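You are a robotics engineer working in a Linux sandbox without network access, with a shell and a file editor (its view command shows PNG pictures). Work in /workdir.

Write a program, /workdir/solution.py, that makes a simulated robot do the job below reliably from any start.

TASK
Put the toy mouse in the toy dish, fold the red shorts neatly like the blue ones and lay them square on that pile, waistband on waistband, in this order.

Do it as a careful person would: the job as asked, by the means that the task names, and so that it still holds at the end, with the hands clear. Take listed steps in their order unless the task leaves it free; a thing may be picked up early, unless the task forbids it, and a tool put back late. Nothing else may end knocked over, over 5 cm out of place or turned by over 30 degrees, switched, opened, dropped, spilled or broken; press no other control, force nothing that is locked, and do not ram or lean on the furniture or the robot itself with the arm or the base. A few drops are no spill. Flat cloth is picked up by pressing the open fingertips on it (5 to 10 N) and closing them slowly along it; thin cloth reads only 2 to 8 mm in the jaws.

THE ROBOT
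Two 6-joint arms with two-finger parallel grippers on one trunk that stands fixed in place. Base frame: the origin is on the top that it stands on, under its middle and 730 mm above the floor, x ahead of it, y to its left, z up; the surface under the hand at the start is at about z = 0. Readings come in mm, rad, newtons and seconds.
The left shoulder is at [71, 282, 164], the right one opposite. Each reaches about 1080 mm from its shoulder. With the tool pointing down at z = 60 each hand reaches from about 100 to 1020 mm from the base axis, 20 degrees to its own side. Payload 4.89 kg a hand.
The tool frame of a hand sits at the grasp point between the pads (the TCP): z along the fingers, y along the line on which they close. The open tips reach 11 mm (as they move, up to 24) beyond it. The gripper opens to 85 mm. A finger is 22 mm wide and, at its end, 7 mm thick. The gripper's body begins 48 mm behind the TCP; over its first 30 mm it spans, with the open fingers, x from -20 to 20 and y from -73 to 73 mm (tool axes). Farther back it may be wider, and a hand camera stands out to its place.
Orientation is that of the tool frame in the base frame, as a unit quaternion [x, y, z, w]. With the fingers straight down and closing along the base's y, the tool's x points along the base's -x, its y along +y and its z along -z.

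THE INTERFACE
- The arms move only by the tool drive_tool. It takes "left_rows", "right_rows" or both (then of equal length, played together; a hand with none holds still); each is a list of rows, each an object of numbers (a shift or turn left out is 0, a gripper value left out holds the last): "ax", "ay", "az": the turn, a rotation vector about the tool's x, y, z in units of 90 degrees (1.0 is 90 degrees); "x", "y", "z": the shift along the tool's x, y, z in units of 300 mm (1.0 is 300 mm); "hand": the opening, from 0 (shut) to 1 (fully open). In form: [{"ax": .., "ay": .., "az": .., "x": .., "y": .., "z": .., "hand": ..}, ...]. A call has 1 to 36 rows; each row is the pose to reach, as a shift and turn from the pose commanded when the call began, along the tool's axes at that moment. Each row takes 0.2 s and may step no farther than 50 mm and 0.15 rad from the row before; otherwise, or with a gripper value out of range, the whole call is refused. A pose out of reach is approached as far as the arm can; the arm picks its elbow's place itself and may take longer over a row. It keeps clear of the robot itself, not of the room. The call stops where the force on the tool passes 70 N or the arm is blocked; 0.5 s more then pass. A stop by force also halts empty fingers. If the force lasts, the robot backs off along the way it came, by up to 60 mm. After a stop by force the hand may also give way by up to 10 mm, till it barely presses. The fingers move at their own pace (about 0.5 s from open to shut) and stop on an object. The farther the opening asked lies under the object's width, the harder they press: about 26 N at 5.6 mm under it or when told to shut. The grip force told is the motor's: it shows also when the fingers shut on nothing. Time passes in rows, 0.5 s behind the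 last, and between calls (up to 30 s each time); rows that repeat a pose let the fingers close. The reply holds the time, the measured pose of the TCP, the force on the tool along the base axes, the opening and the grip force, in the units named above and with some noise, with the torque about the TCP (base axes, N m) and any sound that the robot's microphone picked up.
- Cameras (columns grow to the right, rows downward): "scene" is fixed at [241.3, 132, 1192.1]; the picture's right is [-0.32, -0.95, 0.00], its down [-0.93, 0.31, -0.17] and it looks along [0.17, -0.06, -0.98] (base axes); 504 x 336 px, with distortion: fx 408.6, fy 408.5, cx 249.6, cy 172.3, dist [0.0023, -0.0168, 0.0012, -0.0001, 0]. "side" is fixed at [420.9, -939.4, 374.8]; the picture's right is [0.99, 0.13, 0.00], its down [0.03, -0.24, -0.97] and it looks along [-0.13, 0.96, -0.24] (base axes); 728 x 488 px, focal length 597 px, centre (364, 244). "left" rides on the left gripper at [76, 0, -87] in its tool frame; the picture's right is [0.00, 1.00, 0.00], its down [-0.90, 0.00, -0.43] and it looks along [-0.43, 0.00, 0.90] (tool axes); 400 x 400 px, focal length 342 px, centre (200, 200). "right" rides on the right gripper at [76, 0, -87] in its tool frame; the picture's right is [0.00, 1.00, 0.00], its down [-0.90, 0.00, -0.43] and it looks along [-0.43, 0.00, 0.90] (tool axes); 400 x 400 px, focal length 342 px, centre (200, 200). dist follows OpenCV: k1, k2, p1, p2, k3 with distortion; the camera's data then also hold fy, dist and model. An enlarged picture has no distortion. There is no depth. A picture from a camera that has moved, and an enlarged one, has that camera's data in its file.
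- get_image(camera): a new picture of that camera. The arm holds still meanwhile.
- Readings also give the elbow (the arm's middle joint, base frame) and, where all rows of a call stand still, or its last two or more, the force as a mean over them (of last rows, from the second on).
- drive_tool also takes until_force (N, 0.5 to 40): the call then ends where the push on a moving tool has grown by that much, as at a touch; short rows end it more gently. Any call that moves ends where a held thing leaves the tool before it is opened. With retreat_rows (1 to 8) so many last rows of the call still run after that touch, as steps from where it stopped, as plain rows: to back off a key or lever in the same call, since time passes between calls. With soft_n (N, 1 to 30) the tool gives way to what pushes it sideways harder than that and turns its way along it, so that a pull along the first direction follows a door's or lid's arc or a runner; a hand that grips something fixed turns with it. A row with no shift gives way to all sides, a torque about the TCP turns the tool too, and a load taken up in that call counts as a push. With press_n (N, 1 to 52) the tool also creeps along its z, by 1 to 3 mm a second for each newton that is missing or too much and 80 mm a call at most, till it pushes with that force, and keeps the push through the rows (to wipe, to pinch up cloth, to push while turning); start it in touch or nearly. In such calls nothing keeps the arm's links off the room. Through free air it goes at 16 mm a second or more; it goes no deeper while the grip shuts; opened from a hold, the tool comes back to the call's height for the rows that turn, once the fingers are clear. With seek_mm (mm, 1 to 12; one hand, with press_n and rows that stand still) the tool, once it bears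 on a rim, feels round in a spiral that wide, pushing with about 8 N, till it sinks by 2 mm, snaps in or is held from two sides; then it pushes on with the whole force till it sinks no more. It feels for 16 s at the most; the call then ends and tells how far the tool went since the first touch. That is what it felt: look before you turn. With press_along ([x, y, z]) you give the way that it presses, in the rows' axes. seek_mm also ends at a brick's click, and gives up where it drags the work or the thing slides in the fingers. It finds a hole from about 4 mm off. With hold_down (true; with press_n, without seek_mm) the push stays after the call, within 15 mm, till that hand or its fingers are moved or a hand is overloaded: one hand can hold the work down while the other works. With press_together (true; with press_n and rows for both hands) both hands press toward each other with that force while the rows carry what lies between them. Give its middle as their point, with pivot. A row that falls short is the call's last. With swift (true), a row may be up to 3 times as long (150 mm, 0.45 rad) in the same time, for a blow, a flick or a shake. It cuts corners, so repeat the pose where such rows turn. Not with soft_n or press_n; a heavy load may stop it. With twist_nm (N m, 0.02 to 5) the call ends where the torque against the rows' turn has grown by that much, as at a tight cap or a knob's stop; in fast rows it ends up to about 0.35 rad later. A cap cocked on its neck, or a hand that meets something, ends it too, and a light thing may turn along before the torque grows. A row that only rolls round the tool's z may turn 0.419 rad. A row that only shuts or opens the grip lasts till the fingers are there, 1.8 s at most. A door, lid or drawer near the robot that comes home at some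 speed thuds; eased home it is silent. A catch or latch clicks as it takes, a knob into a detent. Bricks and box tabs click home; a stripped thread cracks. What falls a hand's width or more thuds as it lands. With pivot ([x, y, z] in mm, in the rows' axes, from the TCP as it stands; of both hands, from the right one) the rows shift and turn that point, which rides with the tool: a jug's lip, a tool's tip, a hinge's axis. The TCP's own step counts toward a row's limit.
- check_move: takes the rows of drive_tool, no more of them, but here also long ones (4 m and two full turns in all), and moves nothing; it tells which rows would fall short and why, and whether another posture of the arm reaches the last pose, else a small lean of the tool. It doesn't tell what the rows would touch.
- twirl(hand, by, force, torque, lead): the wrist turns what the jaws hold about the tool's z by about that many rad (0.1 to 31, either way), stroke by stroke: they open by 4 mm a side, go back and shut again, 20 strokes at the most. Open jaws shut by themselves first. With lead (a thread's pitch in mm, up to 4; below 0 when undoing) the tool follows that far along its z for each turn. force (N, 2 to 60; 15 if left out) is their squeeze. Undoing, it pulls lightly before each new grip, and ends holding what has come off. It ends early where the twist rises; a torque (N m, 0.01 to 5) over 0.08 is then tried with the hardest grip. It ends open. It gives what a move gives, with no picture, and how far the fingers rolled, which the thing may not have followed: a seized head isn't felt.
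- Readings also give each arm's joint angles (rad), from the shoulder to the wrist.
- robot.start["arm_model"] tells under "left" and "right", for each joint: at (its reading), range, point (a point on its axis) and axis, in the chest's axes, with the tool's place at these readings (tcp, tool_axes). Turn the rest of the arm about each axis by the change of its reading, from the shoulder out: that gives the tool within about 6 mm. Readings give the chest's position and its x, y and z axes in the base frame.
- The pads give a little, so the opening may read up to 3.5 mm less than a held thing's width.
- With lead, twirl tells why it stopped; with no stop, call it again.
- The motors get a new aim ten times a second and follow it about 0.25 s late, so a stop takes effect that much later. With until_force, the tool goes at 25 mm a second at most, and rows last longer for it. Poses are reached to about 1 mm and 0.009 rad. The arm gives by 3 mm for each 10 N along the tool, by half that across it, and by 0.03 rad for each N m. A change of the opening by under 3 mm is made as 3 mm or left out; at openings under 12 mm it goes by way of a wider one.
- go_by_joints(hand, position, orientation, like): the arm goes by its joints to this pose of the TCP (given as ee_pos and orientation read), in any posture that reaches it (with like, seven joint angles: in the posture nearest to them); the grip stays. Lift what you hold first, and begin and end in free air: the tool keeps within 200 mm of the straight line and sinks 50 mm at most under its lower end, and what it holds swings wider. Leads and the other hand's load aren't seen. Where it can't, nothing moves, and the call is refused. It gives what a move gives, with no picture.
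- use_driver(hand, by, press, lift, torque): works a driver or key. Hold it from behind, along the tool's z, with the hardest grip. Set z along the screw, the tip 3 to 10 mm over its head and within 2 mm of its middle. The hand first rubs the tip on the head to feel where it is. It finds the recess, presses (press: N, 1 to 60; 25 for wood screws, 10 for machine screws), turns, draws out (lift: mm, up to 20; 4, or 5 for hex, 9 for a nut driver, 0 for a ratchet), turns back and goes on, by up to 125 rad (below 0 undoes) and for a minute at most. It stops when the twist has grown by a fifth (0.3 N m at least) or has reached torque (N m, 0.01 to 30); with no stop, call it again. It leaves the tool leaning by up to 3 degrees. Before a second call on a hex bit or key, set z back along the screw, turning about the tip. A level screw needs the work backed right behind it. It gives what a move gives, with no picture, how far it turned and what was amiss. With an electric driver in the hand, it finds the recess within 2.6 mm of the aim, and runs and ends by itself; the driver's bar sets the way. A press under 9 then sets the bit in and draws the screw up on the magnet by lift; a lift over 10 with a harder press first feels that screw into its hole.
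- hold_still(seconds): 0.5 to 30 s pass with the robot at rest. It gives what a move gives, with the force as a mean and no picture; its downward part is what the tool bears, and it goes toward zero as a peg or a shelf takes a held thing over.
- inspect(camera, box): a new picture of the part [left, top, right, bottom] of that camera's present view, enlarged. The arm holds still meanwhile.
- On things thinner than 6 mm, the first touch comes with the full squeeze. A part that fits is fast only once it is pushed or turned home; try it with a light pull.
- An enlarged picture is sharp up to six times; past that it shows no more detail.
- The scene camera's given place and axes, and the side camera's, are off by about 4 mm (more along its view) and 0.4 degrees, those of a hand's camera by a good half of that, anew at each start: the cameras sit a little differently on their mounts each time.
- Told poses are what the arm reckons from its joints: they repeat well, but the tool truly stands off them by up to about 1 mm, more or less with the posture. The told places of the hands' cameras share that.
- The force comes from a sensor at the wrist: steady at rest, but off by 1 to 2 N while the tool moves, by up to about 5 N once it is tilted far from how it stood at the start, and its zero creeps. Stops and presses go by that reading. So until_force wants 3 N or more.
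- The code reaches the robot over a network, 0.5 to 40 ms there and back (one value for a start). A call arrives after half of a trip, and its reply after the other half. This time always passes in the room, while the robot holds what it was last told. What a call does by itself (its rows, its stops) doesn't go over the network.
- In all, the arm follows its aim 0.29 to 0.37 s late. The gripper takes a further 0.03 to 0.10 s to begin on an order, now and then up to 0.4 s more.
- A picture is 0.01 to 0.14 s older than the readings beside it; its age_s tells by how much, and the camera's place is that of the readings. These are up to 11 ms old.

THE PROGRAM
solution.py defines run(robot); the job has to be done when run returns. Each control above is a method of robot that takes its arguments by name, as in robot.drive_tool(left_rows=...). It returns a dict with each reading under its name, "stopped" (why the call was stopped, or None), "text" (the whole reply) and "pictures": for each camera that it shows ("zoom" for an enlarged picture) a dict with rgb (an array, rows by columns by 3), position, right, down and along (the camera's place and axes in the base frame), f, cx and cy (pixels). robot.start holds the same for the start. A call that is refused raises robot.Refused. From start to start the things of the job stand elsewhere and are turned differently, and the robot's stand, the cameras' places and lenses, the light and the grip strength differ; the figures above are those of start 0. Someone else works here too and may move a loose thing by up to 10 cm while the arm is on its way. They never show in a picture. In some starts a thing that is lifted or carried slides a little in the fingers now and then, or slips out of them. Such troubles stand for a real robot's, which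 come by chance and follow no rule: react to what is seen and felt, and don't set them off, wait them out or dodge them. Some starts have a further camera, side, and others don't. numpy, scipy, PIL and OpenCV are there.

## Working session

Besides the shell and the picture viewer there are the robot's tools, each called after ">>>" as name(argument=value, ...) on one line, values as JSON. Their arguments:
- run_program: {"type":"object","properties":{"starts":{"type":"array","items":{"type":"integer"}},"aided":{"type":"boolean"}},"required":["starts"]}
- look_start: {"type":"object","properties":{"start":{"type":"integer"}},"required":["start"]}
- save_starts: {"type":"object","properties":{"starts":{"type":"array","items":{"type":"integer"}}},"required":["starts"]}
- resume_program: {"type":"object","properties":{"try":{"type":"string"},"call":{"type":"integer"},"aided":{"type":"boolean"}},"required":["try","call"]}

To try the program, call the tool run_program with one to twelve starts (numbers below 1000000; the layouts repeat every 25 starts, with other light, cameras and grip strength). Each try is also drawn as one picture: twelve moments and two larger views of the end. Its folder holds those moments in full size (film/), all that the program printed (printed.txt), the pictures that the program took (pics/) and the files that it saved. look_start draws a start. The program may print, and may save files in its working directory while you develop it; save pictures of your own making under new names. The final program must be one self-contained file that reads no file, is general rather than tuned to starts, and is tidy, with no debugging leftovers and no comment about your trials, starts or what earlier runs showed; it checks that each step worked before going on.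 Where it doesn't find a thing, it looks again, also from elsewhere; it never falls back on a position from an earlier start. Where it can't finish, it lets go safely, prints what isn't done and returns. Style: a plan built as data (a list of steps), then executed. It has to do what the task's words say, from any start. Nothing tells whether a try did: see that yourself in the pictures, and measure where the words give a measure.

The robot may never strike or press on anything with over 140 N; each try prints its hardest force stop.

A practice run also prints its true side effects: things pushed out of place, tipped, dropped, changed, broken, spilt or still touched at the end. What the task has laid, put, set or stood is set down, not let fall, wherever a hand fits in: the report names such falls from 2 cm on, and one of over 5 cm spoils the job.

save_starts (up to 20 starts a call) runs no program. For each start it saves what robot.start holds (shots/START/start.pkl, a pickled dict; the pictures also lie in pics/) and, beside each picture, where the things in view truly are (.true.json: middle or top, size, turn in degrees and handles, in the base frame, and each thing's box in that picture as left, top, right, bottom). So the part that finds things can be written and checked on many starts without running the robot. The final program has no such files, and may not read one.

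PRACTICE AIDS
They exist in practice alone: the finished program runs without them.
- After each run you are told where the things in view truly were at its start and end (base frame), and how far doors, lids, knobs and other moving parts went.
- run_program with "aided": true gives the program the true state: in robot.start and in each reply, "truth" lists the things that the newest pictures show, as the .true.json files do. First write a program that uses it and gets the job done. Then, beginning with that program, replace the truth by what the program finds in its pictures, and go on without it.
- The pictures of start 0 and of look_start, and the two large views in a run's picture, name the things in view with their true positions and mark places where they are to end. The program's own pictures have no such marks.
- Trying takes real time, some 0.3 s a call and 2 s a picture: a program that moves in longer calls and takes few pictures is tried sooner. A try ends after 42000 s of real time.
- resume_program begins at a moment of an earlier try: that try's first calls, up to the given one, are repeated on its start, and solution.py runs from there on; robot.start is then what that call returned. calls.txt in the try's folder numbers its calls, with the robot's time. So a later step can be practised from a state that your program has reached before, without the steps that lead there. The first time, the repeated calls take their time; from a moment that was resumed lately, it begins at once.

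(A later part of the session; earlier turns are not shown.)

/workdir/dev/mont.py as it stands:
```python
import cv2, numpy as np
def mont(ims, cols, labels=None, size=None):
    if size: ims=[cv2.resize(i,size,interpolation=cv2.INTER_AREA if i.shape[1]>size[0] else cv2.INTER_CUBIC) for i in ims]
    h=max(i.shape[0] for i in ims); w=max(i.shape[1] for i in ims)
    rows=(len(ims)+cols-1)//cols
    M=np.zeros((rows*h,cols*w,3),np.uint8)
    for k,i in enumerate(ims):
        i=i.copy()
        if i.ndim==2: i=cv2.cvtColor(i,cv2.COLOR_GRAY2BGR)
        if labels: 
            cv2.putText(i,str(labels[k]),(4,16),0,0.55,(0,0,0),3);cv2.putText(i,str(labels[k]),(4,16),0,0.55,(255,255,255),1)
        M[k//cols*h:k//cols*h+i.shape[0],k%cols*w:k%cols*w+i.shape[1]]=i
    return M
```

>>> look_start(start=4)

```text
time_s: 0.0
left_ee_pos: [523.7, 201.8, 283.7]
left_orientation: [0.0, 1.0, 0.0, 0.0]
left_ft_force: [0.0, 0.0, 0.0]
left_moment: [0.0, 0.0, 0.0]
left_opening: 85.3
left_grasp_force: 0.2
left_joint angles: [0.175, 0.017, 0.0, 1.714, 1.733, 1.571, 0.175]
left_elbow: [65.8, 411.9, 588.9]
right_ee_pos: [617.8, -231.0, 333.8]
right_orientation: [-0.001, 1.0, -0.001, 0.0]
right_ft_force: [0.0, 0.0, 0.0]
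right_moment: [0.0, 0.0, 0.0]
right_opening: 85.3
right_grasp_force: 0.1
right_joint angles: [0.098, 0.194, 0.0, 1.391, 1.585, 1.573, 0.096]
right_elbow: [140.0, -405.0, 580.9]
chest position: [0.1, -0.1, 164.1]
chest axes: [[1.0, 0.0, 0.0], [0.0, 1.0, 0.0], [0.0, 0.0, 1.0]]
pictures: runs/003_start4/pics/000_scene.png, runs/003_start4/pics/000_right.png, runs/003_start4/pics/000_left.png, runs/003_start4/pics/000_side.png
```

```bash
cd /workdir; cat shots/4/pics/000_scene.true.json; echo; cat > solution.py <<'E'
import numpy as np, cv2
def run(robot):
    print(robot.start.keys())
    print(robot.start.get('truth'))
    print([m for m in dir(robot) if not m.startswith('_')])
    r=robot.inspect(camera='scene',box=[40,60,210,210])
    print(r['text']); print({k:v for k,v in r['pictures']['zoom'].items() if k!='rgb'}, r['pictures']['zoom']['rgb'].shape)
    r=robot.inspect(camera='scene',box=[180,145,305,255])
    print(r['text']); print({k:v for k,v in r['pictures']['zoom'].items() if k!='rgb'}, r['pictures']['zoom']['rgb'].shape)
    r=robot.inspect(camera='side',box=[300,180,728,400])
    print(r['text']); print({k:v for k,v in r['pictures']['zoom'].items() if k!='rgb'}, r['pictures']['zoom']['rgb'].shape)
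    r=robot.drive_tool(left_rows=[{'z':-0.1}])
    print(r['text'],r.keys(),r['pictures'].keys())
E
```

```text
{"time_s": 0.0, "things": [{"name": "toy mouse", "centre": [399.0, 373.0, 45.0], "size": [66.0, 30.0, 26.0], "yaw": 126.0, "tilt": 0, "foot_top_z": [32.0, 58.0], "box": [120, 103, 146, 116]}, {"name": "toy dish", "top": [469.0, -388.0, 4.0], "size": [142.0, 102.0], "yaw": 86.0}, {"name": "red shorts", "centre": [326.0, -19.0, 34.0], "corners": [[311.0, 135.0, 2.0], [208.0, 71.0, 3.0], [309.0, -136.0, 1.0], [438.0, -58.0, 34.0]], "top_z": 115.0, "own_corners": [[372.0, -13.0, 1.0], [321.0, 106.0, 1.0], [223.0, 70.0, 5.0], [247.0, -77.0, 2.0]], "lies_open": 0.18, "neck": [281.0, 46.0, 1.0], "box": [193, 161, 290, 242]}, {"name": "folded blue shorts", "centre": [358.0, 372.0, 24.0], "size": [317.0, 278.0, 16.0], "yaw": 2.0, "tilt": 0, "foot_top_z": [16.0, 32.0], "box": [53, 73, 190, 194]}, {"name": "folded blue shorts", "centre": [372.0, 354.0, 8.0], "size": [317.0, 278.0, 16.0], "yaw": 0.0, "tilt": 0, "foot_top_z": [-3.0, 18.0], "box": [95, 74, 194, 195]}, {"name": "toy dish", "centre": [469.0, -388.0, 15.0], "size": [150.0, 110.0, 30.0], "yaw": 86.0, "tilt": 0, "foot_top_z": [0.0, 30.0], "box": [365, 186, 432, 245]}]}
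```

>>> run_program(starts=[4], aided=true)

```text
start 4: the program ran to its end; ended at 1 s after 4 calls; force stops 0; side effects: none; picture: runs/004_start4/film.png
truly, at the start (base frame, mm): toy mouse middle [399.0, 373.0, 45.0], turned 126.0 degrees; toy dish top [469.0, -388.0, 4.0], turned 86.0 degrees; red shorts middle [326.0, -19.0, 34.0], its own corners (two of the hem, then the upper outer ends) [[372.0, -13.0, 1.0], [321.0, 106.0, 1.0], [223.0, 70.0, 5.0], [247.0, -77.0, 2.0]], the middle of its top edge [281.0, 46.0, 1.0], 18% lying open; folded blue shorts middle [358.0, 372.0, 24.0], turned 2.0 degrees; folded blue shorts middle [372.0, 354.0, 8.0], turned 0.0 degrees; toy dish middle [469.0, -388.0, 15.0], turned 86.0 degrees
truly, at the end (base frame, mm): toy mouse middle [399.0, 373.0, 45.0], turned 126.0 degrees; toy dish top [469.0, -388.0, 4.0], turned 86.0 degrees; red shorts middle [326.0, -19.0, 34.0], its own corners (two of the hem, then the upper outer ends) [[372.0, -13.0, 1.0], [321.0, 106.0, 1.0], [223.0, 70.0, 5.0], [247.0, -77.0, 2.0]], the middle of its top edge [281.0, 46.0, 1.0], 18% lying open; folded blue shorts middle [358.0, 372.0, 24.0], turned 2.0 degrees; folded blue shorts middle [372.0, 354.0, 8.0], turned 0.0 degrees; toy dish middle [469.0, -388.0, 15.0], turned 86.0 degrees
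 shorts', 'centre': [358.0, 372.0, 24.0], 'size': [317.0, 278.0, 16.0], 'yaw': 2.0, 'tilt': 0, 'foot_top_z': [16.0, 32.0]}, {'name': 'folded blue shorts', 'centre': [372.0, 354.0, 8.0], 'size': [317.0, 278.0, 16.0], 'yaw': 0.0, 'tilt': 0, 'foot_top_z': [-3.0, 18.0]}, {'name': 'toy dish', 'centre': [469.0, -388.0, 15.0], 'size': [150.0, 110.0, 30.0], 'yaw': 86.0, 'tilt': 0, 'foot_top_z': [0.0, 30.0]}]
['Refused', 'start']
2.21 times; it has an f, cx and cy of its own
{'position': array([ 152.9, -112.7, 1101.9]), 'right': array([ 0.4569, -0.8895,  0.    ]), 'down': array([-0.8635, -0.4435, -0.2402]), 'along': array([ 0.2137,  0.1097, -0.9707]), 'f': 916.5, 'cx': 527.3, 'cy': 248.5, 'age_s': 0.111} (332, 504, 3)
3.02 times; it has an f, cx and cy of its own
{'position': array([ 152.9, -112.7, 1101.9]), 'right': array([ 0.4569, -0.8895,  0.    ]), 'down': array([-0.8635, -0.4435, -0.2402]), 'along': array([ 0.2137,  0.1097, -0.9707]), 'f': 1252.9, 'cx': 273.3, 'cy': 82.2, 'age_s': 0.074} (332, 504, 3)
1.70 times; it has an f, cx and cy of its own
{'position': array([1160.3, -218. ,  570.3]), 'right': array([0.2141, 0.9768, 0.    ]), 'down': array([ 0.4518, -0.099 , -0.8866]), 'along': array([-0.866 ,  0.1898, -0.4626]), 'f': 1074.2, 'cx': 108.9, 'cy': 165.8, 'age_s': 0.073} (488, 728, 3)
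time_s: 0.9
left_ee_pos: [524.0, 201.9, 313.8]
left_orientation: [0.0, 1.0, 0.0, 0.001]
left_ft_force: [-0.4, -0.6, -1.0]
left_moment: [0.09, -0.08, 0.0]
left_opening: 85.3
left_grasp_force: 0.0
left_joint angles: [0.175, 0.009, 0.0, 1.646, 1.656, 1.571, 0.175]
left_elbow: [63.0, 412.0, 588.9]
right_ee_pos: [617.9, -231.0, 333.7]
right_orientation: [-0.001, 1.0, -0.001, 0.0]
right_ft_force: [0.2, 0.2, 0.1]
right_moment: [-0.03, 0.03, 0.0]
right_opening: 85.3
right_grasp_force: 0.0
right_joint angles: [0.098, 0.194, 0.0, 1.391, 1.585, 1.573, 0.096]
right_elbow: [141.1, -405.1, 581.2]
left joints allow a turn about the tool's z of: [3.142, -2.793]
chest position: [0.1, -0.1, 164.1]
chest axes: [[1.0, 0.0, 0.0], [0.0, 1.0, 0.0], [0.0, 0.0, 1.0]] dict_keys(['stopped', 'text', 'time_s', 'left_ee_pos', 'left_orientation', 'left_ft_force', 'left_moment', 'left_opening', 'left_grasp_force', 'left_joint angles', 'left_elbow', 'right_ee_pos', 'right_orientation', 'right_ft_force', 'right_moment', 'right_opening', 'right_grasp_force', 'right_joint angles', 'right_elbow', "left joints allow a turn about the tool's z of", 'chest position', 'chest axes', 'truth', 'pictures']) dict_keys([])
```

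```bash
cd /workdir; ls -R runs/004_start4; cat runs/004_start4/calls.txt
```

```text
runs/004_start4:
calls.txt
film
film.png
pics
printed.txt
solution.py

runs/004_start4/film:
00_0s.png
01_0s.png
02_0s.png
03_0s.png
04_0s.png
05_0s.png
06_1s.png
07_1s.png
08_1s.png
09_1s.png
10_1s.png
11_1s.png

runs/004_start4/pics:
000_left.json
000_left.png
000_right.json
000_right.png
000_scene.json
000_scene.png
000_side.json
000_side.png
001_zoom.json
001_zoom.png
002_zoom.json
002_zoom.png
003_zoom.json
003_zoom.png
1 0.1 s inspect
2 0.1 s inspect
3 0.1 s inspect
4 0.9 s drive_tool
```

View /workdir/runs/004_start4/film.png

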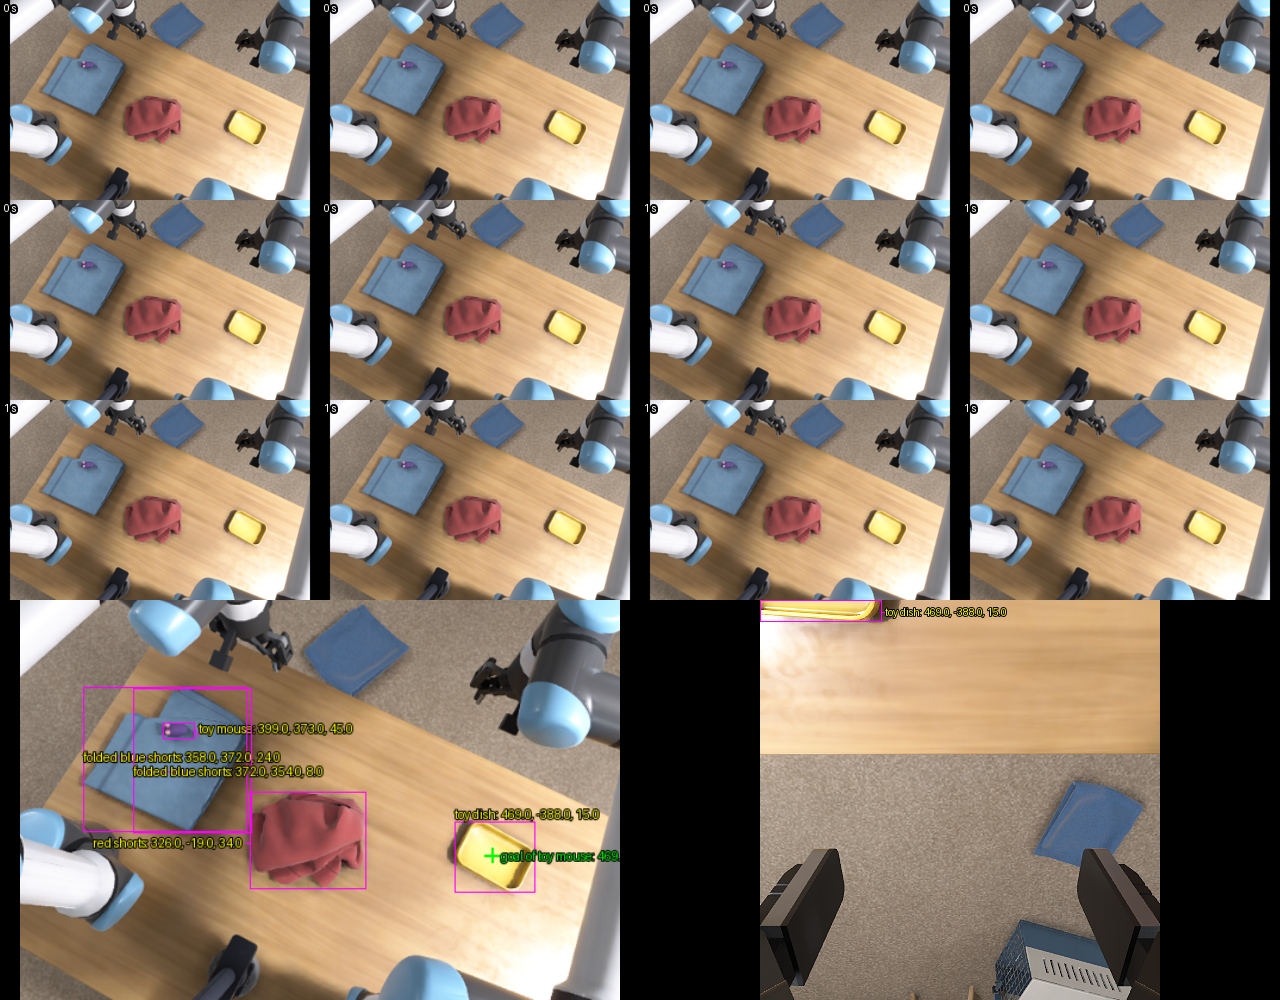

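```bash
cd /workdir; python3 -c "
import sys;sys.path.insert(0,'dev')
from mont import *
a=[cv2.imread(f'runs/004_start4/pics/00{i}_zoom.png') for i in (1,2,3)]+[cv2.imread('runs/004_start4/pics/000_side.png')]
cv2.imwrite('v/a.png',mont(a,2,size=(880,586)))
"
```

```text
(no output)
```

View /workdir/v/a.png

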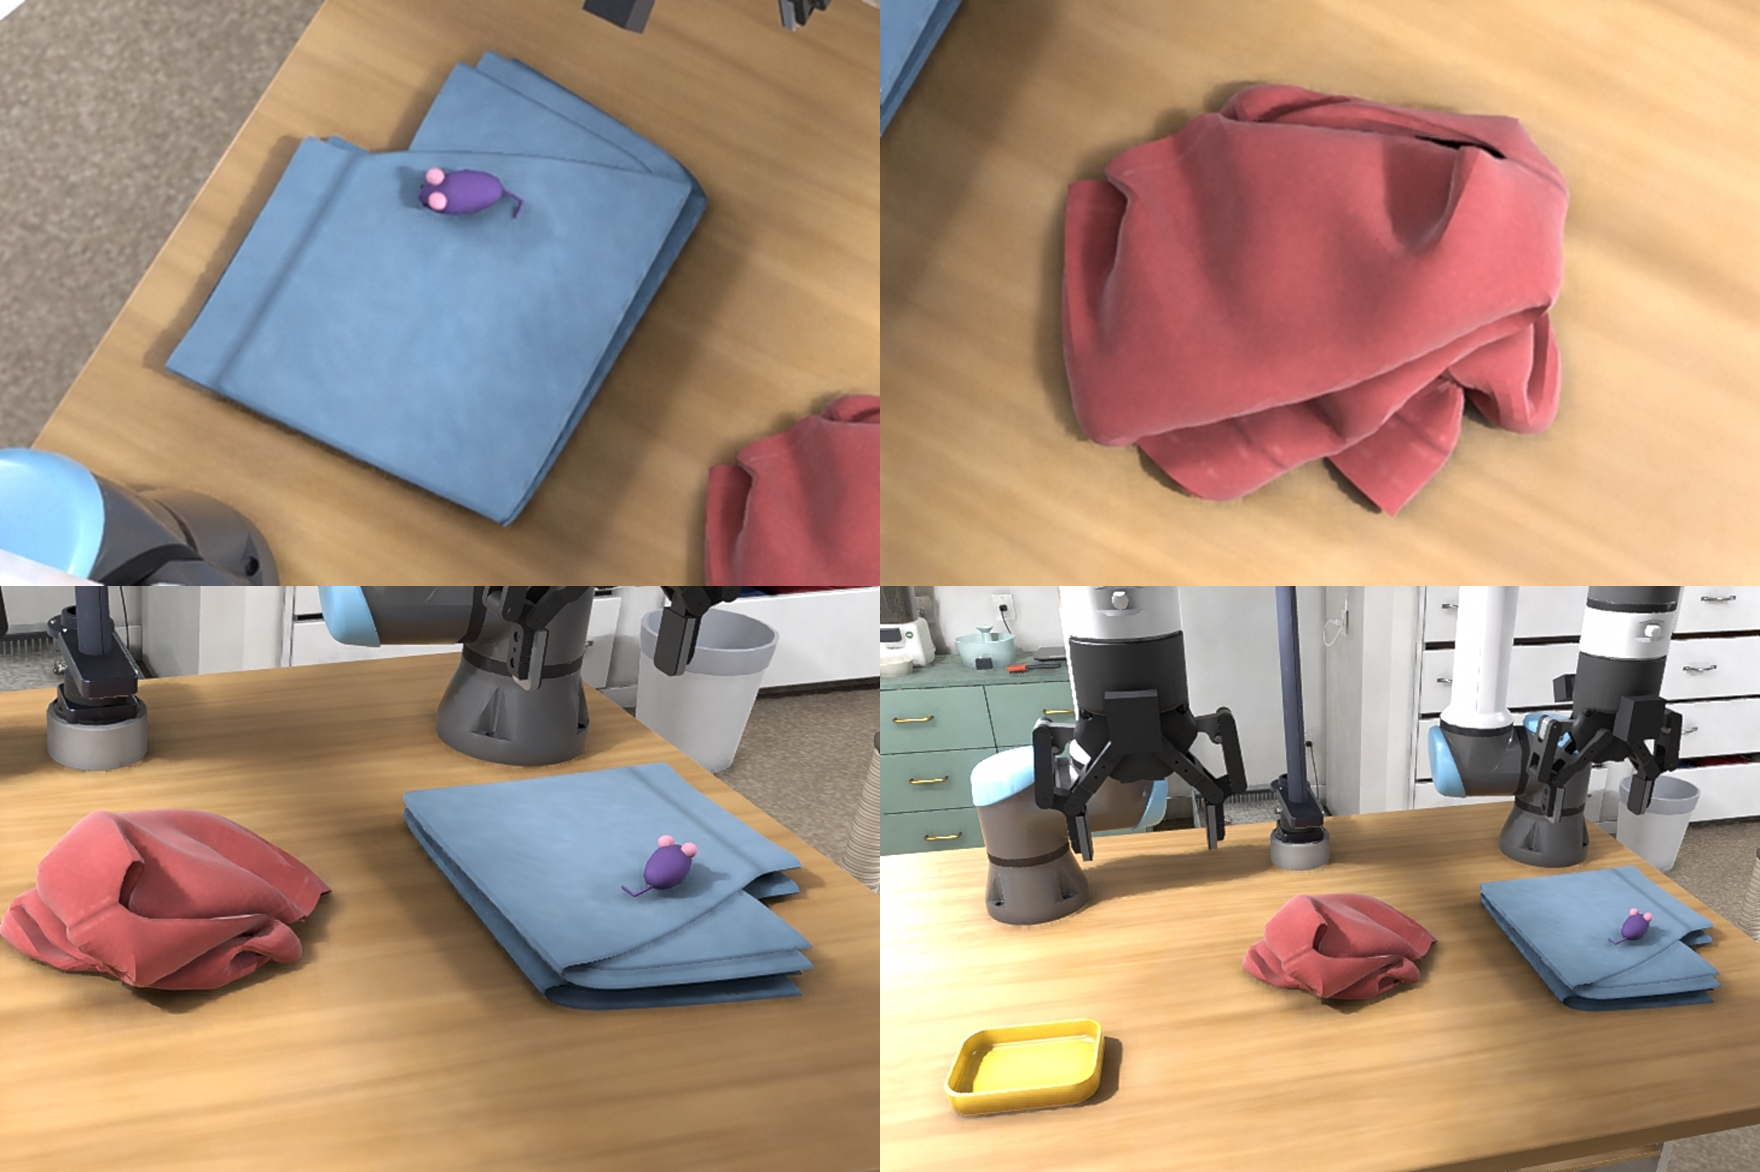

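```bash
cd /workdir; cat > dev/geo.py <<'E'
import numpy as np, cv2, json
def loadpic(path):
    p=json.load(open(path.replace('.png','.json')))
    p={k:(np.array(v) if isinstance(v,list) else v) for k,v in p.items()}
    p['rgb']=cv2.imread(path)[...,::-1].copy()
    return p
def project(p,P):
    d=np.asarray(P,float)-p['position']
    z=d@p['along']; x=d@p['right']/z; y=d@p['down']/z
    if p.get('dist') is not None:
        k1,k2,p1,p2,k3=p['dist']; r=x*x+y*y; g=1+k1*r+k2*r*r+k3*r**3
        x,y=x*g+2*p1*x*y+p2*(r+2*x*x), y*g+p1*(r+2*y*y)+2*p2*x*y
    return np.stack([p['cx']+p['f']*x,p['cy']+p.get('fy',p['f'])*y],-1)
def top(p,x0,x1,y0,y1,res,z=0):
    # rows: x decreasing, cols: y decreasing
    X,Y=np.meshgrid(np.arange(x1,x0,-res),np.arange(y1,y0,-res),indexing='ij')
    uv=project(p,np.stack([X,Y,np.full_like(X,z,dtype=float)],-1)).astype(np.float32)-0.5
    return cv2.remap(p['rgb'],uv[...,0],uv[...,1],cv2.INTER_CUBIC)[...,::-1].copy()
E
python3 -c "
import sys;sys.path.insert(0,'dev')
from mont import *;from geo import *
import pickle
ims=[]
for s in range(25):
    p=pickle.load(open(f'shots/{s}/start.pkl','rb'))['pictures']['scene']
    im=top(p,-200,1000,-700,1200,5.)
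    for y in (420,-420,0): cv2.circle(im,(int((1200-y)/5),int((1000-(60 if y else 0))/5)),15 if y else 9,(0,255,0),1)
    ims.append(im)
cv2.imwrite('v/a.png',mont(ims,5,list(range(25))))
"
```

```text
(no output)
```

View /workdir/v/a.png

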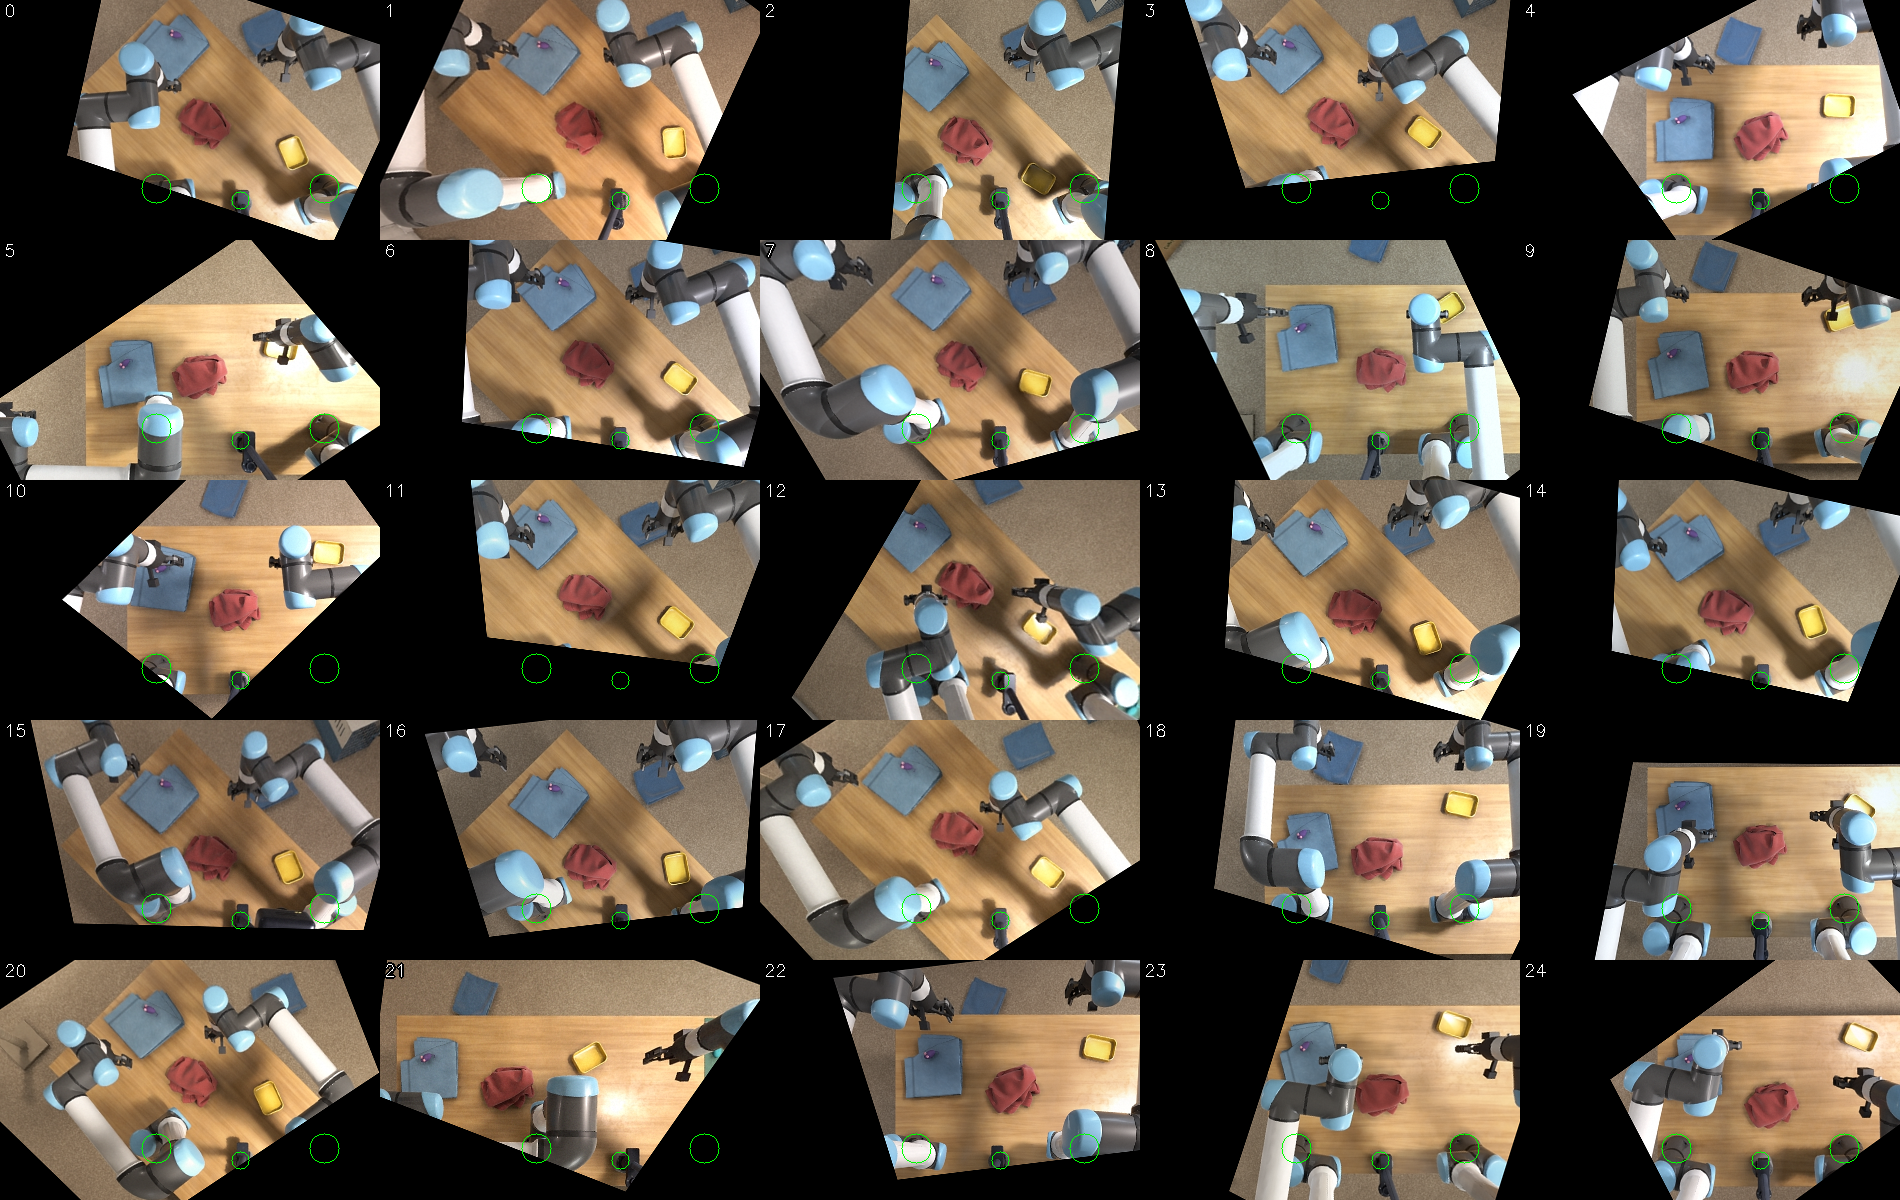

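```bash
cd /workdir; cat > dev/lib.py <<'E'
import numpy as np, cv2, time
from scipy.spatial.transform import Rotation as Rot, Slerp
np.set_printoptions(precision=1, suppress=True, linewidth=150)
A=lambda *a: np.array(a,float)
def unit(v):
    v=np.asarray(v,float); return v/np.linalg.norm(v)
def down(yaw, tilt=0, toward=None):
    "tool down, closing along direction yaw (deg); fingers leaned by tilt deg toward direction toward (deg)"
    a=np.radians(yaw); y=A(np.cos(a),np.sin(a),0); z=A(0,0,-1)
    R=np.stack([np.cross(y,z),y,z],1)
    if tilt:
        b=np.radians(toward); d=A(np.cos(b),np.sin(b),0)
        R=Rot.from_rotvec(np.cross(z,d)*np.radians(tilt)).as_matrix()@R
    return R
class Bot:
    def __init__(s,robot):
        s.r=robot; s.last=dict(robot.start); s.n=0; s.t0=time.time()
    def take(s,r):
        s.last.update({k:v for k,v in r.items() if k!='pictures'}); return r
    def pos(s,h): return np.array(s.last[h+'_ee_pos'],float)
    def rot(s,h): return Rot.from_quat(s.last[h+'_orientation']).as_matrix()
    def force(s,h): return np.array(s.last[h+'_ft_force'],float)
    def opening(s,h): return s.last[h+'_opening']
    def move(s, step=45., turn=0.14, **kw):
        "left/right: list of (pos, R or None, opening mm or None)"
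        ways={h:kw.pop(h) for h in ('left','right') if h in kw}
        ways={h:([w] if isinstance(w,tuple) else w) for h,w in ways.items()}
        n=len(next(iter(ways.values())))
        cur={h:(s.pos(h),s.rot(h)) for h in ways}
        rows={h:[] for h in ways}
        for i in range(n):
            k=1; tg={}
            for h in ways:
                p,R,o=(tuple(ways[h][i])+(None,None))[:3]
                p=cur[h][0] if p is None else np.array(p,float); R=cur[h][1] if R is None else R
                rv=Rot.from_matrix(cur[h][1].T@R).as_rotvec()
                k=max(k,int(np.ceil(np.linalg.norm(p-cur[h][0])/step)),int(np.ceil(np.linalg.norm(rv)/turn)))
                tg[h]=(p,R,rv,o)
            for h in ways:
                p,R,rv,o=tg[h]
                for j in range(1,k+1):
                    rows[h].append((cur[h][0]+(p-cur[h][0])*j/k, cur[h][1]@Rot.from_rotvec(rv*j/k).as_matrix(), o))
                cur[h]=(p,R)
        return s.play(rows,**kw)
    def play(s,rows,**kw):
        N=len(next(iter(rows.values())))
        for a in range(0,N,36):
            args={}
            for h in rows:
                p0,R0=s.pos(h),s.rot(h); out=[]
                for p,R,o in rows[h][a:a+36]:
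                    d=R0.T@(p-p0)/300; w=Rot.from_matrix(R0.T@R).as_rotvec()/(np.pi/2)
                    row=dict(x=d[0],y=d[1],z=d[2],ax=w[0],ay=w[1],az=w[2])
                    if o is not None: row['hand']=float(np.clip(o/85,0,1))
                    out.append({k:float(v) for k,v in row.items()})
                args[h+'_rows']=out
            r=s.take(s.r.drive_tool(**args,**kw))
            if r['stopped']:
                print('STOP',r['stopped']); break
        return r
    def grip(s,h,o,n=1):
        return s.take(s.r.drive_tool(**{h+'_rows':[{'hand':o/85}]*n}))
    def say(s,tag,hs=('left','right')):
        print(tag,'t=%.1f'%s.last['time_s'],*[f"| {h[0]} {s.pos(h)} F{s.force(h)} o{s.opening(h)} g{s.last[h+'_grasp_force']}" for h in hs])
    def pic(s,cam): return s.r.get_image(camera=cam)['pictures'][cam]
    def zoom(s,cam,P):
        p=s.r.start['pictures'].get(cam) if cam not in s.__dict__.setdefault('cams',{}) else s.cams[cam]
        if p is None: p=s.cams[cam]=s.pic(cam)
        uv=project(p,P); H,W=p['rgb'].shape[:2]
        lo=np.clip(uv.min(0),0,[W,H]); hi=np.clip(uv.max(0),0,[W,H])
        r=s.r.inspect(camera=cam,box=[int(lo[0]),int(lo[1]),int(hi[0]),int(hi[1])])
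        s.take({k:v for k,v in r.items() if k=='truth'})
        return r['pictures']['zoom']
    def truth(s,name): return [t for t in s.last['truth'] if t['name']==name]
    def red(s):
        t=s.truth('red shorts')
        if t: t=t[0]; print('   red:',*[f'{k}={np.array(t[k]).astype(int).tolist() if k!="lies_open" else t[k]}' for k in ('centre','top_z','own_corners','neck','lies_open') if k in t])
def box(c,r,z0=0,z1=0):
    return np.array([[c[0]+a*r,c[1]+b*r,z] for a in(-1,1) for b in(-1,1) for z in (z0,z1)],float)
def project(p,P):
    d=np.asarray(P,float)-p['position']
    z=d@p['along']; x=d@p['right']/z; y=d@p['down']/z
    if p.get('dist') is not None:
        k1,k2,p1,p2,k3=p['dist']; r=x*x+y*y; g=1+k1*r+k2*r*r+k3*r**3
        x,y=x*g+2*p1*x*y+p2*(r+2*x*x), y*g+p1*(r+2*y*y)+2*p2*x*y
    return np.stack([p['cx']+p['f']*x,p['cy']+p.get('fy',p['f'])*y],-1)
E
cat > dev/x.sh <<'E'
#!/bin/bash
# build an experiment: lib + stdin
cat /workdir/dev/lib.py - > /workdir/solution.py
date
E
chmod +x dev/x.sh
cat > dev/show.py <<'E'
import sys,glob,os
sys.path.insert(0,'/workdir/dev')
from mont import *
# show.py RUN cols width pattern...
run=sorted(glob.glob(f'/workdir/runs/{sys.argv[1]}*'))[-1] if sys.argv[1]!='L' else sorted(glob.glob('/workdir/runs/*'),key=lambda s:int(os.path.basename(s).split('_')[0]))[-1]
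cols=int(sys.argv[2]); w=int(sys.argv[3])
fs=[]
for pat in sys.argv[4:] or ['*']:
    fs+=sorted(glob.glob(f'{run}/{pat}.png' if '/' in pat else f'{run}/pics/{pat}.png'))
if not sys.argv[4:]: fs=[f for f in fs if not os.path.basename(f).startswith('000')]
ims=[cv2.imread(f) for f in fs]
h=int(w*2/3)
ims=[cv2.resize(i,None,fx=min(w/i.shape[1],h/i.shape[0]),fy=min(w/i.shape[1],h/i.shape[0]),interpolation=cv2.INTER_AREA if i.shape[1]>w else cv2.INTER_CUBIC) for i in ims]
cv2.imwrite('/workdir/v/a.png',mont(ims,cols,[os.path.basename(f)[:-4] for f in fs]))
print(run,len(fs))
E
dev/x.sh <<'E'
def run(robot):
    b=Bot(robot)
    m=b.truth('toy mouse')[0]; d=b.truth('toy dish')[0]
    c=np.array(m['centre'])
    R=down(m['yaw']-90)
    b.move(left=[(c+A(0,0,120),R,60),(c+A(0,0,8),R,60)]); b.say('at mouse')
    b.grip('left',15,2); b.say('grip')
    b.move(left=[(c+A(0,0,150),R)]); b.say('lift')
    b.pic('left')
    t=np.array(d['top'])
    b.move(right=[(A(250,-750,350),down(30))]); b.say('right away')
    R=down(d['yaw']-90)
    b.move(left=[(t+A(0,0,200),R),(t+A(0,0,40),R)]); b.say('over')
    b.move(left=[(t+A(0,0,10),R)],until_force=4); b.say('down')
    b.grip('left',50,1)
    b.move(left=[(t+A(0,0,200),R)]); b.say('up')
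    b.pic('scene')
    c=A(326,-19,0)
    b.move(left=[(c+A(60,0,250),down(90),85)]); b.pic('left')
    b.move(left=[(c+A(0,0,40),down(90),85)]); b.say('in heap')
    b.grip('left',0,2); b.say('grip')
    b.move(left=[(c+A(80,0,600),down(90))]); b.say('lift')
    b.pic('side'); b.red()
E
```

```text
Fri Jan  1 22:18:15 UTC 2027
```

>>> run_program(starts=[4], aided=true)

```text
start 4: the program ran to its end; ended at 35 s after 16 calls; force stops 0; side effects: clean shorts is still touched; picture: runs/005_start4/film.png
truly, at the start (base frame, mm): toy mouse middle [399.0, 373.0, 45.0], turned 126.0 degrees; toy dish top [469.0, -388.0, 4.0], turned 86.0 degrees; red shorts middle [326.0, -19.0, 34.0], its own corners (two of the hem, then the upper outer ends) [[372.0, -13.0, 1.0], [321.0, 106.0, 1.0], [223.0, 70.0, 5.0], [247.0, -77.0, 2.0]], the middle of its top edge [281.0, 46.0, 1.0], 18% lying open; folded blue shorts middle [358.0, 372.0, 24.0], turned 2.0 degrees; folded blue shorts middle [372.0, 354.0, 8.0], turned 0.0 degrees; toy dish middle [469.0, -388.0, 15.0], turned 86.0 degrees
truly, at the end (base frame, mm): toy mouse middle [469.0, -387.0, 17.0], turned 86.0 degrees; toy dish top [469.0, -388.0, 4.0], turned 86.0 degrees; red shorts middle [403.0, -21.0, 502.0], its own corners (two of the hem, then the upper outer ends) [[445.0, -37.0, 268.0], [393.0, 64.0, 433.0], [344.0, 27.0, 453.0], [341.0, -33.0, 409.0]], the middle of its top edge [368.0, 25.0, 503.0], 11% lying open; label feeder middle [334.0, -1060.0, 40.0], turned 90.0 degrees
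at mouse t=2.6 | l [398.3 373.2  53.2] F[-0.3 -0.1  0.1] o60.3 g0.1 | r [ 617.8 -231.1  333.8] F[0.3 0.4 0.1] o85.3 g0.1
grip t=4.5 | l [398.  373.1  54.5] F[-1.6 -0.6  4.3] o21.1 g19.1 | r [ 617.8 -231.   333.8] F[ 0.1  0.2 -0.2] o85.3 g0.1
lift t=5.9 | l [399.8 372.8 193.6] F[ 0.1 -0.3 -0.8] o21.1 g18.8 | r [ 617.8 -230.9  333.7] F[0.1 0.3 0. ] o85.3 g0.0
right away t=9.5 | l [400.1 372.9 193.4] F[-0.2 -0.3 -0.7] o21.1 g18.5 | r [ 249.  -750.   349.4] F[-0.1 -0.2 -0.1] o85.3 g0.1
over t=13.9 | l [ 468.  -357.3  204.3] F[ 0.1 -0.3 -0.2] o21.1 g18.1 | r [ 249.5 -749.7  349.4] F[ 0.4 -0.2  0.2] o85.3 g0.0
STOP stopped in row 5 (left hand): the force on the tool changed by as much as was asked; the commanded pose now lies on the row's line, as far along as the tool got
down t=22.1 | l [ 468.9 -386.1   27.9] F[-0.7 -0.7  1. ] o21.1 g18.6 | r [ 249.4 -749.8  349.4] F[0.4 0.  0.3] o85.3 g0.0
up t=24.3 | l [ 468.2 -384.9  127. ] F[ 0.  -0.7 -0.2] o50.4 g0.0 | r [ 249.5 -749.8  349.4] F[0.4 0.  0.2] o85.3 g0.0
in heap t=29.1 | l [326.3 -18.2  42.6] F[ 0.7 -1.9  7.7] o86.0 g0.9 | r [ 249.4 -749.8  349.5] F[0.2 0.1 0.2] o85.3 g0.1
grip t=31.7 | l [326.6 -18.6  47.6] F[-0.3  1.5 22.2] o31.6 g18.7 | r [ 249.4 -749.8  349.5] F[0.5 0.2 0. ] o85.3 g0.1
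lift t=34.9 | l [408.8 -25.2 592.6] F[-0.4 -0.1 -2.6] o16.0 g21.4 | r [ 249.4 -749.8  349.4] F[ 0.3  0.1 -0.1] o85.3 g0.0
   red: centre=[403, -21, 502] top_z=610 own_corners=[[449, -38, 268], [393, 65, 433], [344, 28, 453], [341, -33, 409]] neck=[368, 25, 503] lies_open=0.11
```

```bash
cd /workdir; python3 dev/show.py L 2 728; cat $(ls -d runs/* | tail -1)/printed.txt
```

```text
/workdir/runs/005_start4 4
at mouse t=2.6 | l [398.3 373.2  53.2] F[-0.3 -0.1  0.1] o60.3 g0.1 | r [ 617.8 -231.1  333.8] F[0.3 0.4 0.1] o85.3 g0.1
grip t=4.5 | l [398.  373.1  54.5] F[-1.6 -0.6  4.3] o21.1 g19.1 | r [ 617.8 -231.   333.8] F[ 0.1  0.2 -0.2] o85.3 g0.1
lift t=5.9 | l [399.8 372.8 193.6] F[ 0.1 -0.3 -0.8] o21.1 g18.8 | r [ 617.8 -230.9  333.7] F[0.1 0.3 0. ] o85.3 g0.0
right away t=9.5 | l [400.1 372.9 193.4] F[-0.2 -0.3 -0.7] o21.1 g18.5 | r [ 249.  -750.   349.4] F[-0.1 -0.2 -0.1] o85.3 g0.1
over t=13.9 | l [ 468.  -357.3  204.3] F[ 0.1 -0.3 -0.2] o21.1 g18.1 | r [ 249.5 -749.7  349.4] F[ 0.4 -0.2  0.2] o85.3 g0.0
STOP stopped in row 5 (left hand): the force on the tool changed by as much as was asked; the commanded pose now lies on the row's line, as far along as the tool got
down t=22.1 | l [ 468.9 -386.1   27.9] F[-0.7 -0.7  1. ] o21.1 g18.6 | r [ 249.4 -749.8  349.4] F[0.4 0.  0.3] o85.3 g0.0
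up t=24.3 | l [ 468.2 -384.9  127. ] F[ 0.  -0.7 -0.2] o50.4 g0.0 | r [ 249.5 -749.8  349.4] F[0.4 0.  0.2] o85.3 g0.0
in heap t=29.1 | l [326.3 -18.2  42.6] F[ 0.7 -1.9  7.7] o86.0 g0.9 | r [ 249.4 -749.8  349.5] F[0.2 0.1 0.2] o85.3 g0.1
grip t=31.7 | l [326.6 -18.6  47.6] F[-0.3  1.5 22.2] o31.6 g18.7 | r [ 249.4 -749.8  349.5] F[0.5 0.2 0. ] o85.3 g0.1
lift t=34.9 | l [408.8 -25.2 592.6] F[-0.4 -0.1 -2.6] o16.0 g21.4 | r [ 249.4 -749.8  349.4] F[ 0.3  0.1 -0.1] o85.3 g0.0
   red: centre=[403, -21, 502] top_z=610 own_corners=[[449, -38, 268], [393, 65, 433], [344, 28, 453], [341, -33, 409]] neck=[368, 25, 503] lies_open=0.11
```

View /workdir/v/a.png

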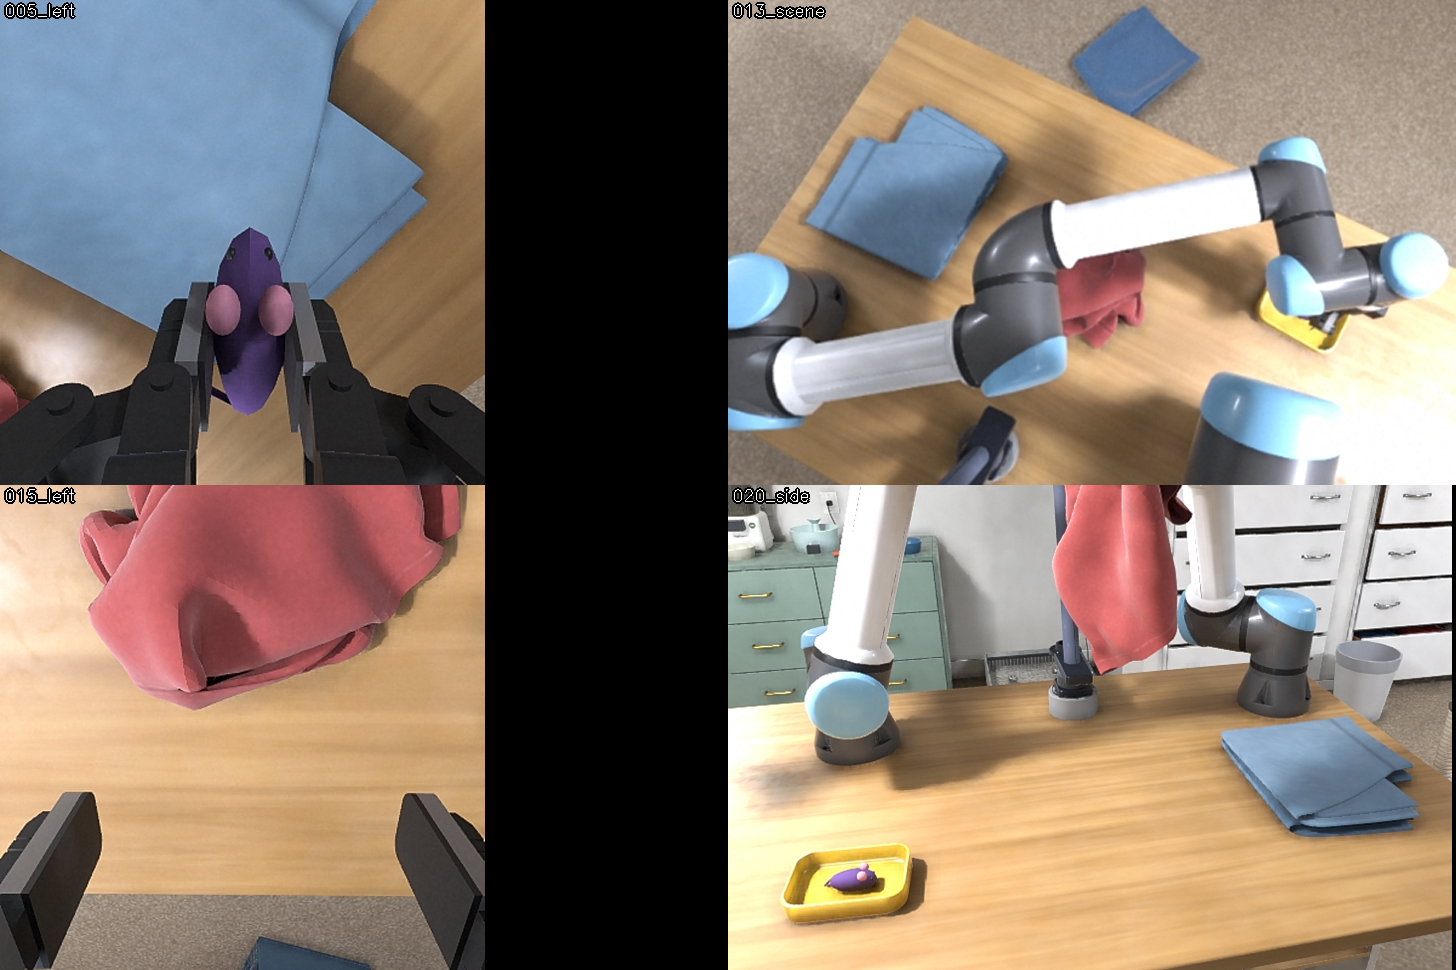

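```bash
cd /workdir; cat runs/005_start4/calls.txt | tr '\n' ';'; dev/x.sh <<'E'
def pinch(b,h,p,yaw,o=40,f=7,n=8):
    R=down(yaw)
    b.move(**{h:[(A(p[0],p[1],100),R,o),(A(p[0],p[1],32),R,o)]})
    b.say('above',[h])
    r=b.take(robot_.drive_tool(**{h+'_rows':[{'hand':o/85}]*5},press_n=f)); b.say('pressed',[h])
    b.pic(h)
    r=b.take(robot_.drive_tool(**{h+'_rows':[{'hand':o/85*(1-i/n)} for i in range(1,n+1)]+[{'hand':0}]*2},press_n=f)); b.say('closed',[h])
    print(r['text'].split('time_s')[0])
    b.pic(h)
def run(robot):
    global robot_; robot_=robot
    b=Bot(robot)
    b.move(left=[(A(400,0,300),down(90)),(A(300,250,300),down(90))],right=[(A(300,-500,300),down(90)),(A(300,-400,300),down(90))])
    b.zoom('scene',box([235,0],110))
    pinch(b,'left',A(228,62),0)
    b.move(left=[(A(228,140,70),None)])
    pinch(b,'right',A(255,-68),0)
    b.move(left=[(A(300,120,300),down(0)),(A(350,150,580),down(0))],right=[(A(300,-120,300),down(0)),(A(350,-150,580),down(0))]); b.say('up')
    b.zoom('side',box([350,0],300,0,620)); b.red()
    for w in (180,195,205):
        b.move(left=[(A(350,w,580),down(0))],right=[(A(350,-w,580),down(0))]); b.say('w')
    b.zoom('side',box([350,0],300,0,620)); b.red()
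E
```

```text
1 2.6 s drive_tool;2 4.5 s drive_tool;3 5.9 s drive_tool;4 5.9 s get_image;5 9.5 s drive_tool;6 13.9 s drive_tool;7 22.1 s drive_tool;8 23.1 s drive_tool;9 24.3 s drive_tool;10 24.3 s get_image;11 27.4 s drive_tool;12 27.5 s get_image;13 29.1 s drive_tool;14 31.7 s drive_tool;15 34.9 s drive_tool;16 35.0 s get_image;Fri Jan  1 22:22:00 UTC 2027
```

>>> resume_program(try="005_start4", call=9, aided=true)

```text
start 4: the program ran to its end; ended at 53 s after 21 calls; force stops 0; side effects: clean shorts is still touched; picture: runs/006_start4/film.png
truly, at the start (base frame, mm): toy mouse middle [399.0, 373.0, 45.0], turned 126.0 degrees; toy dish top [469.0, -388.0, 4.0], turned 86.0 degrees; red shorts middle [326.0, -19.0, 34.0], its own corners (two of the hem, then the upper outer ends) [[372.0, -13.0, 1.0], [321.0, 106.0, 1.0], [223.0, 70.0, 5.0], [247.0, -77.0, 2.0]], the middle of its top edge [281.0, 46.0, 1.0], 18% lying open; folded blue shorts middle [358.0, 372.0, 24.0], turned 2.0 degrees; folded blue shorts middle [372.0, 354.0, 8.0], turned 0.0 degrees; toy dish middle [469.0, -388.0, 15.0], turned 86.0 degrees
truly, at the end (base frame, mm): toy mouse middle [469.0, -387.0, 17.0], turned 86.0 degrees; toy dish top [469.0, -388.0, 4.0], turned 86.0 degrees; red shorts middle [351.0, -29.0, 389.0], its own corners (two of the hem, then the upper outer ends) [[378.0, -182.0, 103.0], [342.0, 264.0, 477.0], [229.0, 17.0, 328.0], [334.0, -213.0, 558.0]], the middle of its top edge [273.0, -118.0, 396.0], 21% lying open
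above t=32.9 | l [228.1  61.1  33.5] F[ 0.  -0.7  1.7] o40.5 g0.1
pressed t=34.6 | l [228.2  61.1  29.6] F[ 0.3 -0.8  4.3] o40.7 g0.4
closed t=37.6 | l [228.5  61.3  30.9] F[-0.2  0.7  7.6] o6.9 g12.2

above t=42.8 | r [251.9 -68.3  33.3] F[-0.5  0.1  0.8] o40.5 g0.0
pressed t=44.5 | r [252.2 -67.6  28. ] F[-0.9 -0.1  1.2] o40.5 g0.0
closed t=47.5 | r [253.3 -67.7  27.4] F[0.5 0.6 6.1] o6.9 g12.9

up t=50.9 | l [351.6 151.2 579.5] F[ 0.1 -0.7 -1.7] o4.3 g22.0 | r [ 348.8 -148.8  577.3] F[-0.3  0.1 -1.2] o3.2 g21.6
   red: centre=[360, -2, 394] top_z=574 own_corners=[[365, -196, 99], [334, 215, 480], [348, 158, 547], [335, -157, 562]] neck=[258, 0, 492] lies_open=0.19
w t=51.8 | l [350.  180.2 579.9] F[-0.3 -1.1 -1.3] o4.1 g22.1 | r [ 349.8 -179.7  580.2] F[-0.1  0.5 -1.5] o3.2 g21.2
w t=52.6 | l [350.6 194.9 579.9] F[ 0.1 -1.2 -1.3] o4.1 g21.9 | r [ 349.8 -195.3  580.6] F[-0.5  0.6 -1.4] o3.2 g22.1
w t=53.4 | l [349.7 205.1 580.4] F[ 0.2 -1.  -1.4] o4.1 g21.8 | r [ 349.9 -204.7  579.6] F[-0.1  0.8 -1.6] o3.2 g21.4
   red: centre=[351, -29, 389] top_z=575 own_corners=[[379, -183, 103], [341, 264, 477], [228, 17, 329], [334, -213, 558]] neck=[273, -119, 395] lies_open=0.21
```

```bash
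cd /workdir; python3 dev/show.py L 3 600
```

```text
/workdir/runs/006_start4 9
```

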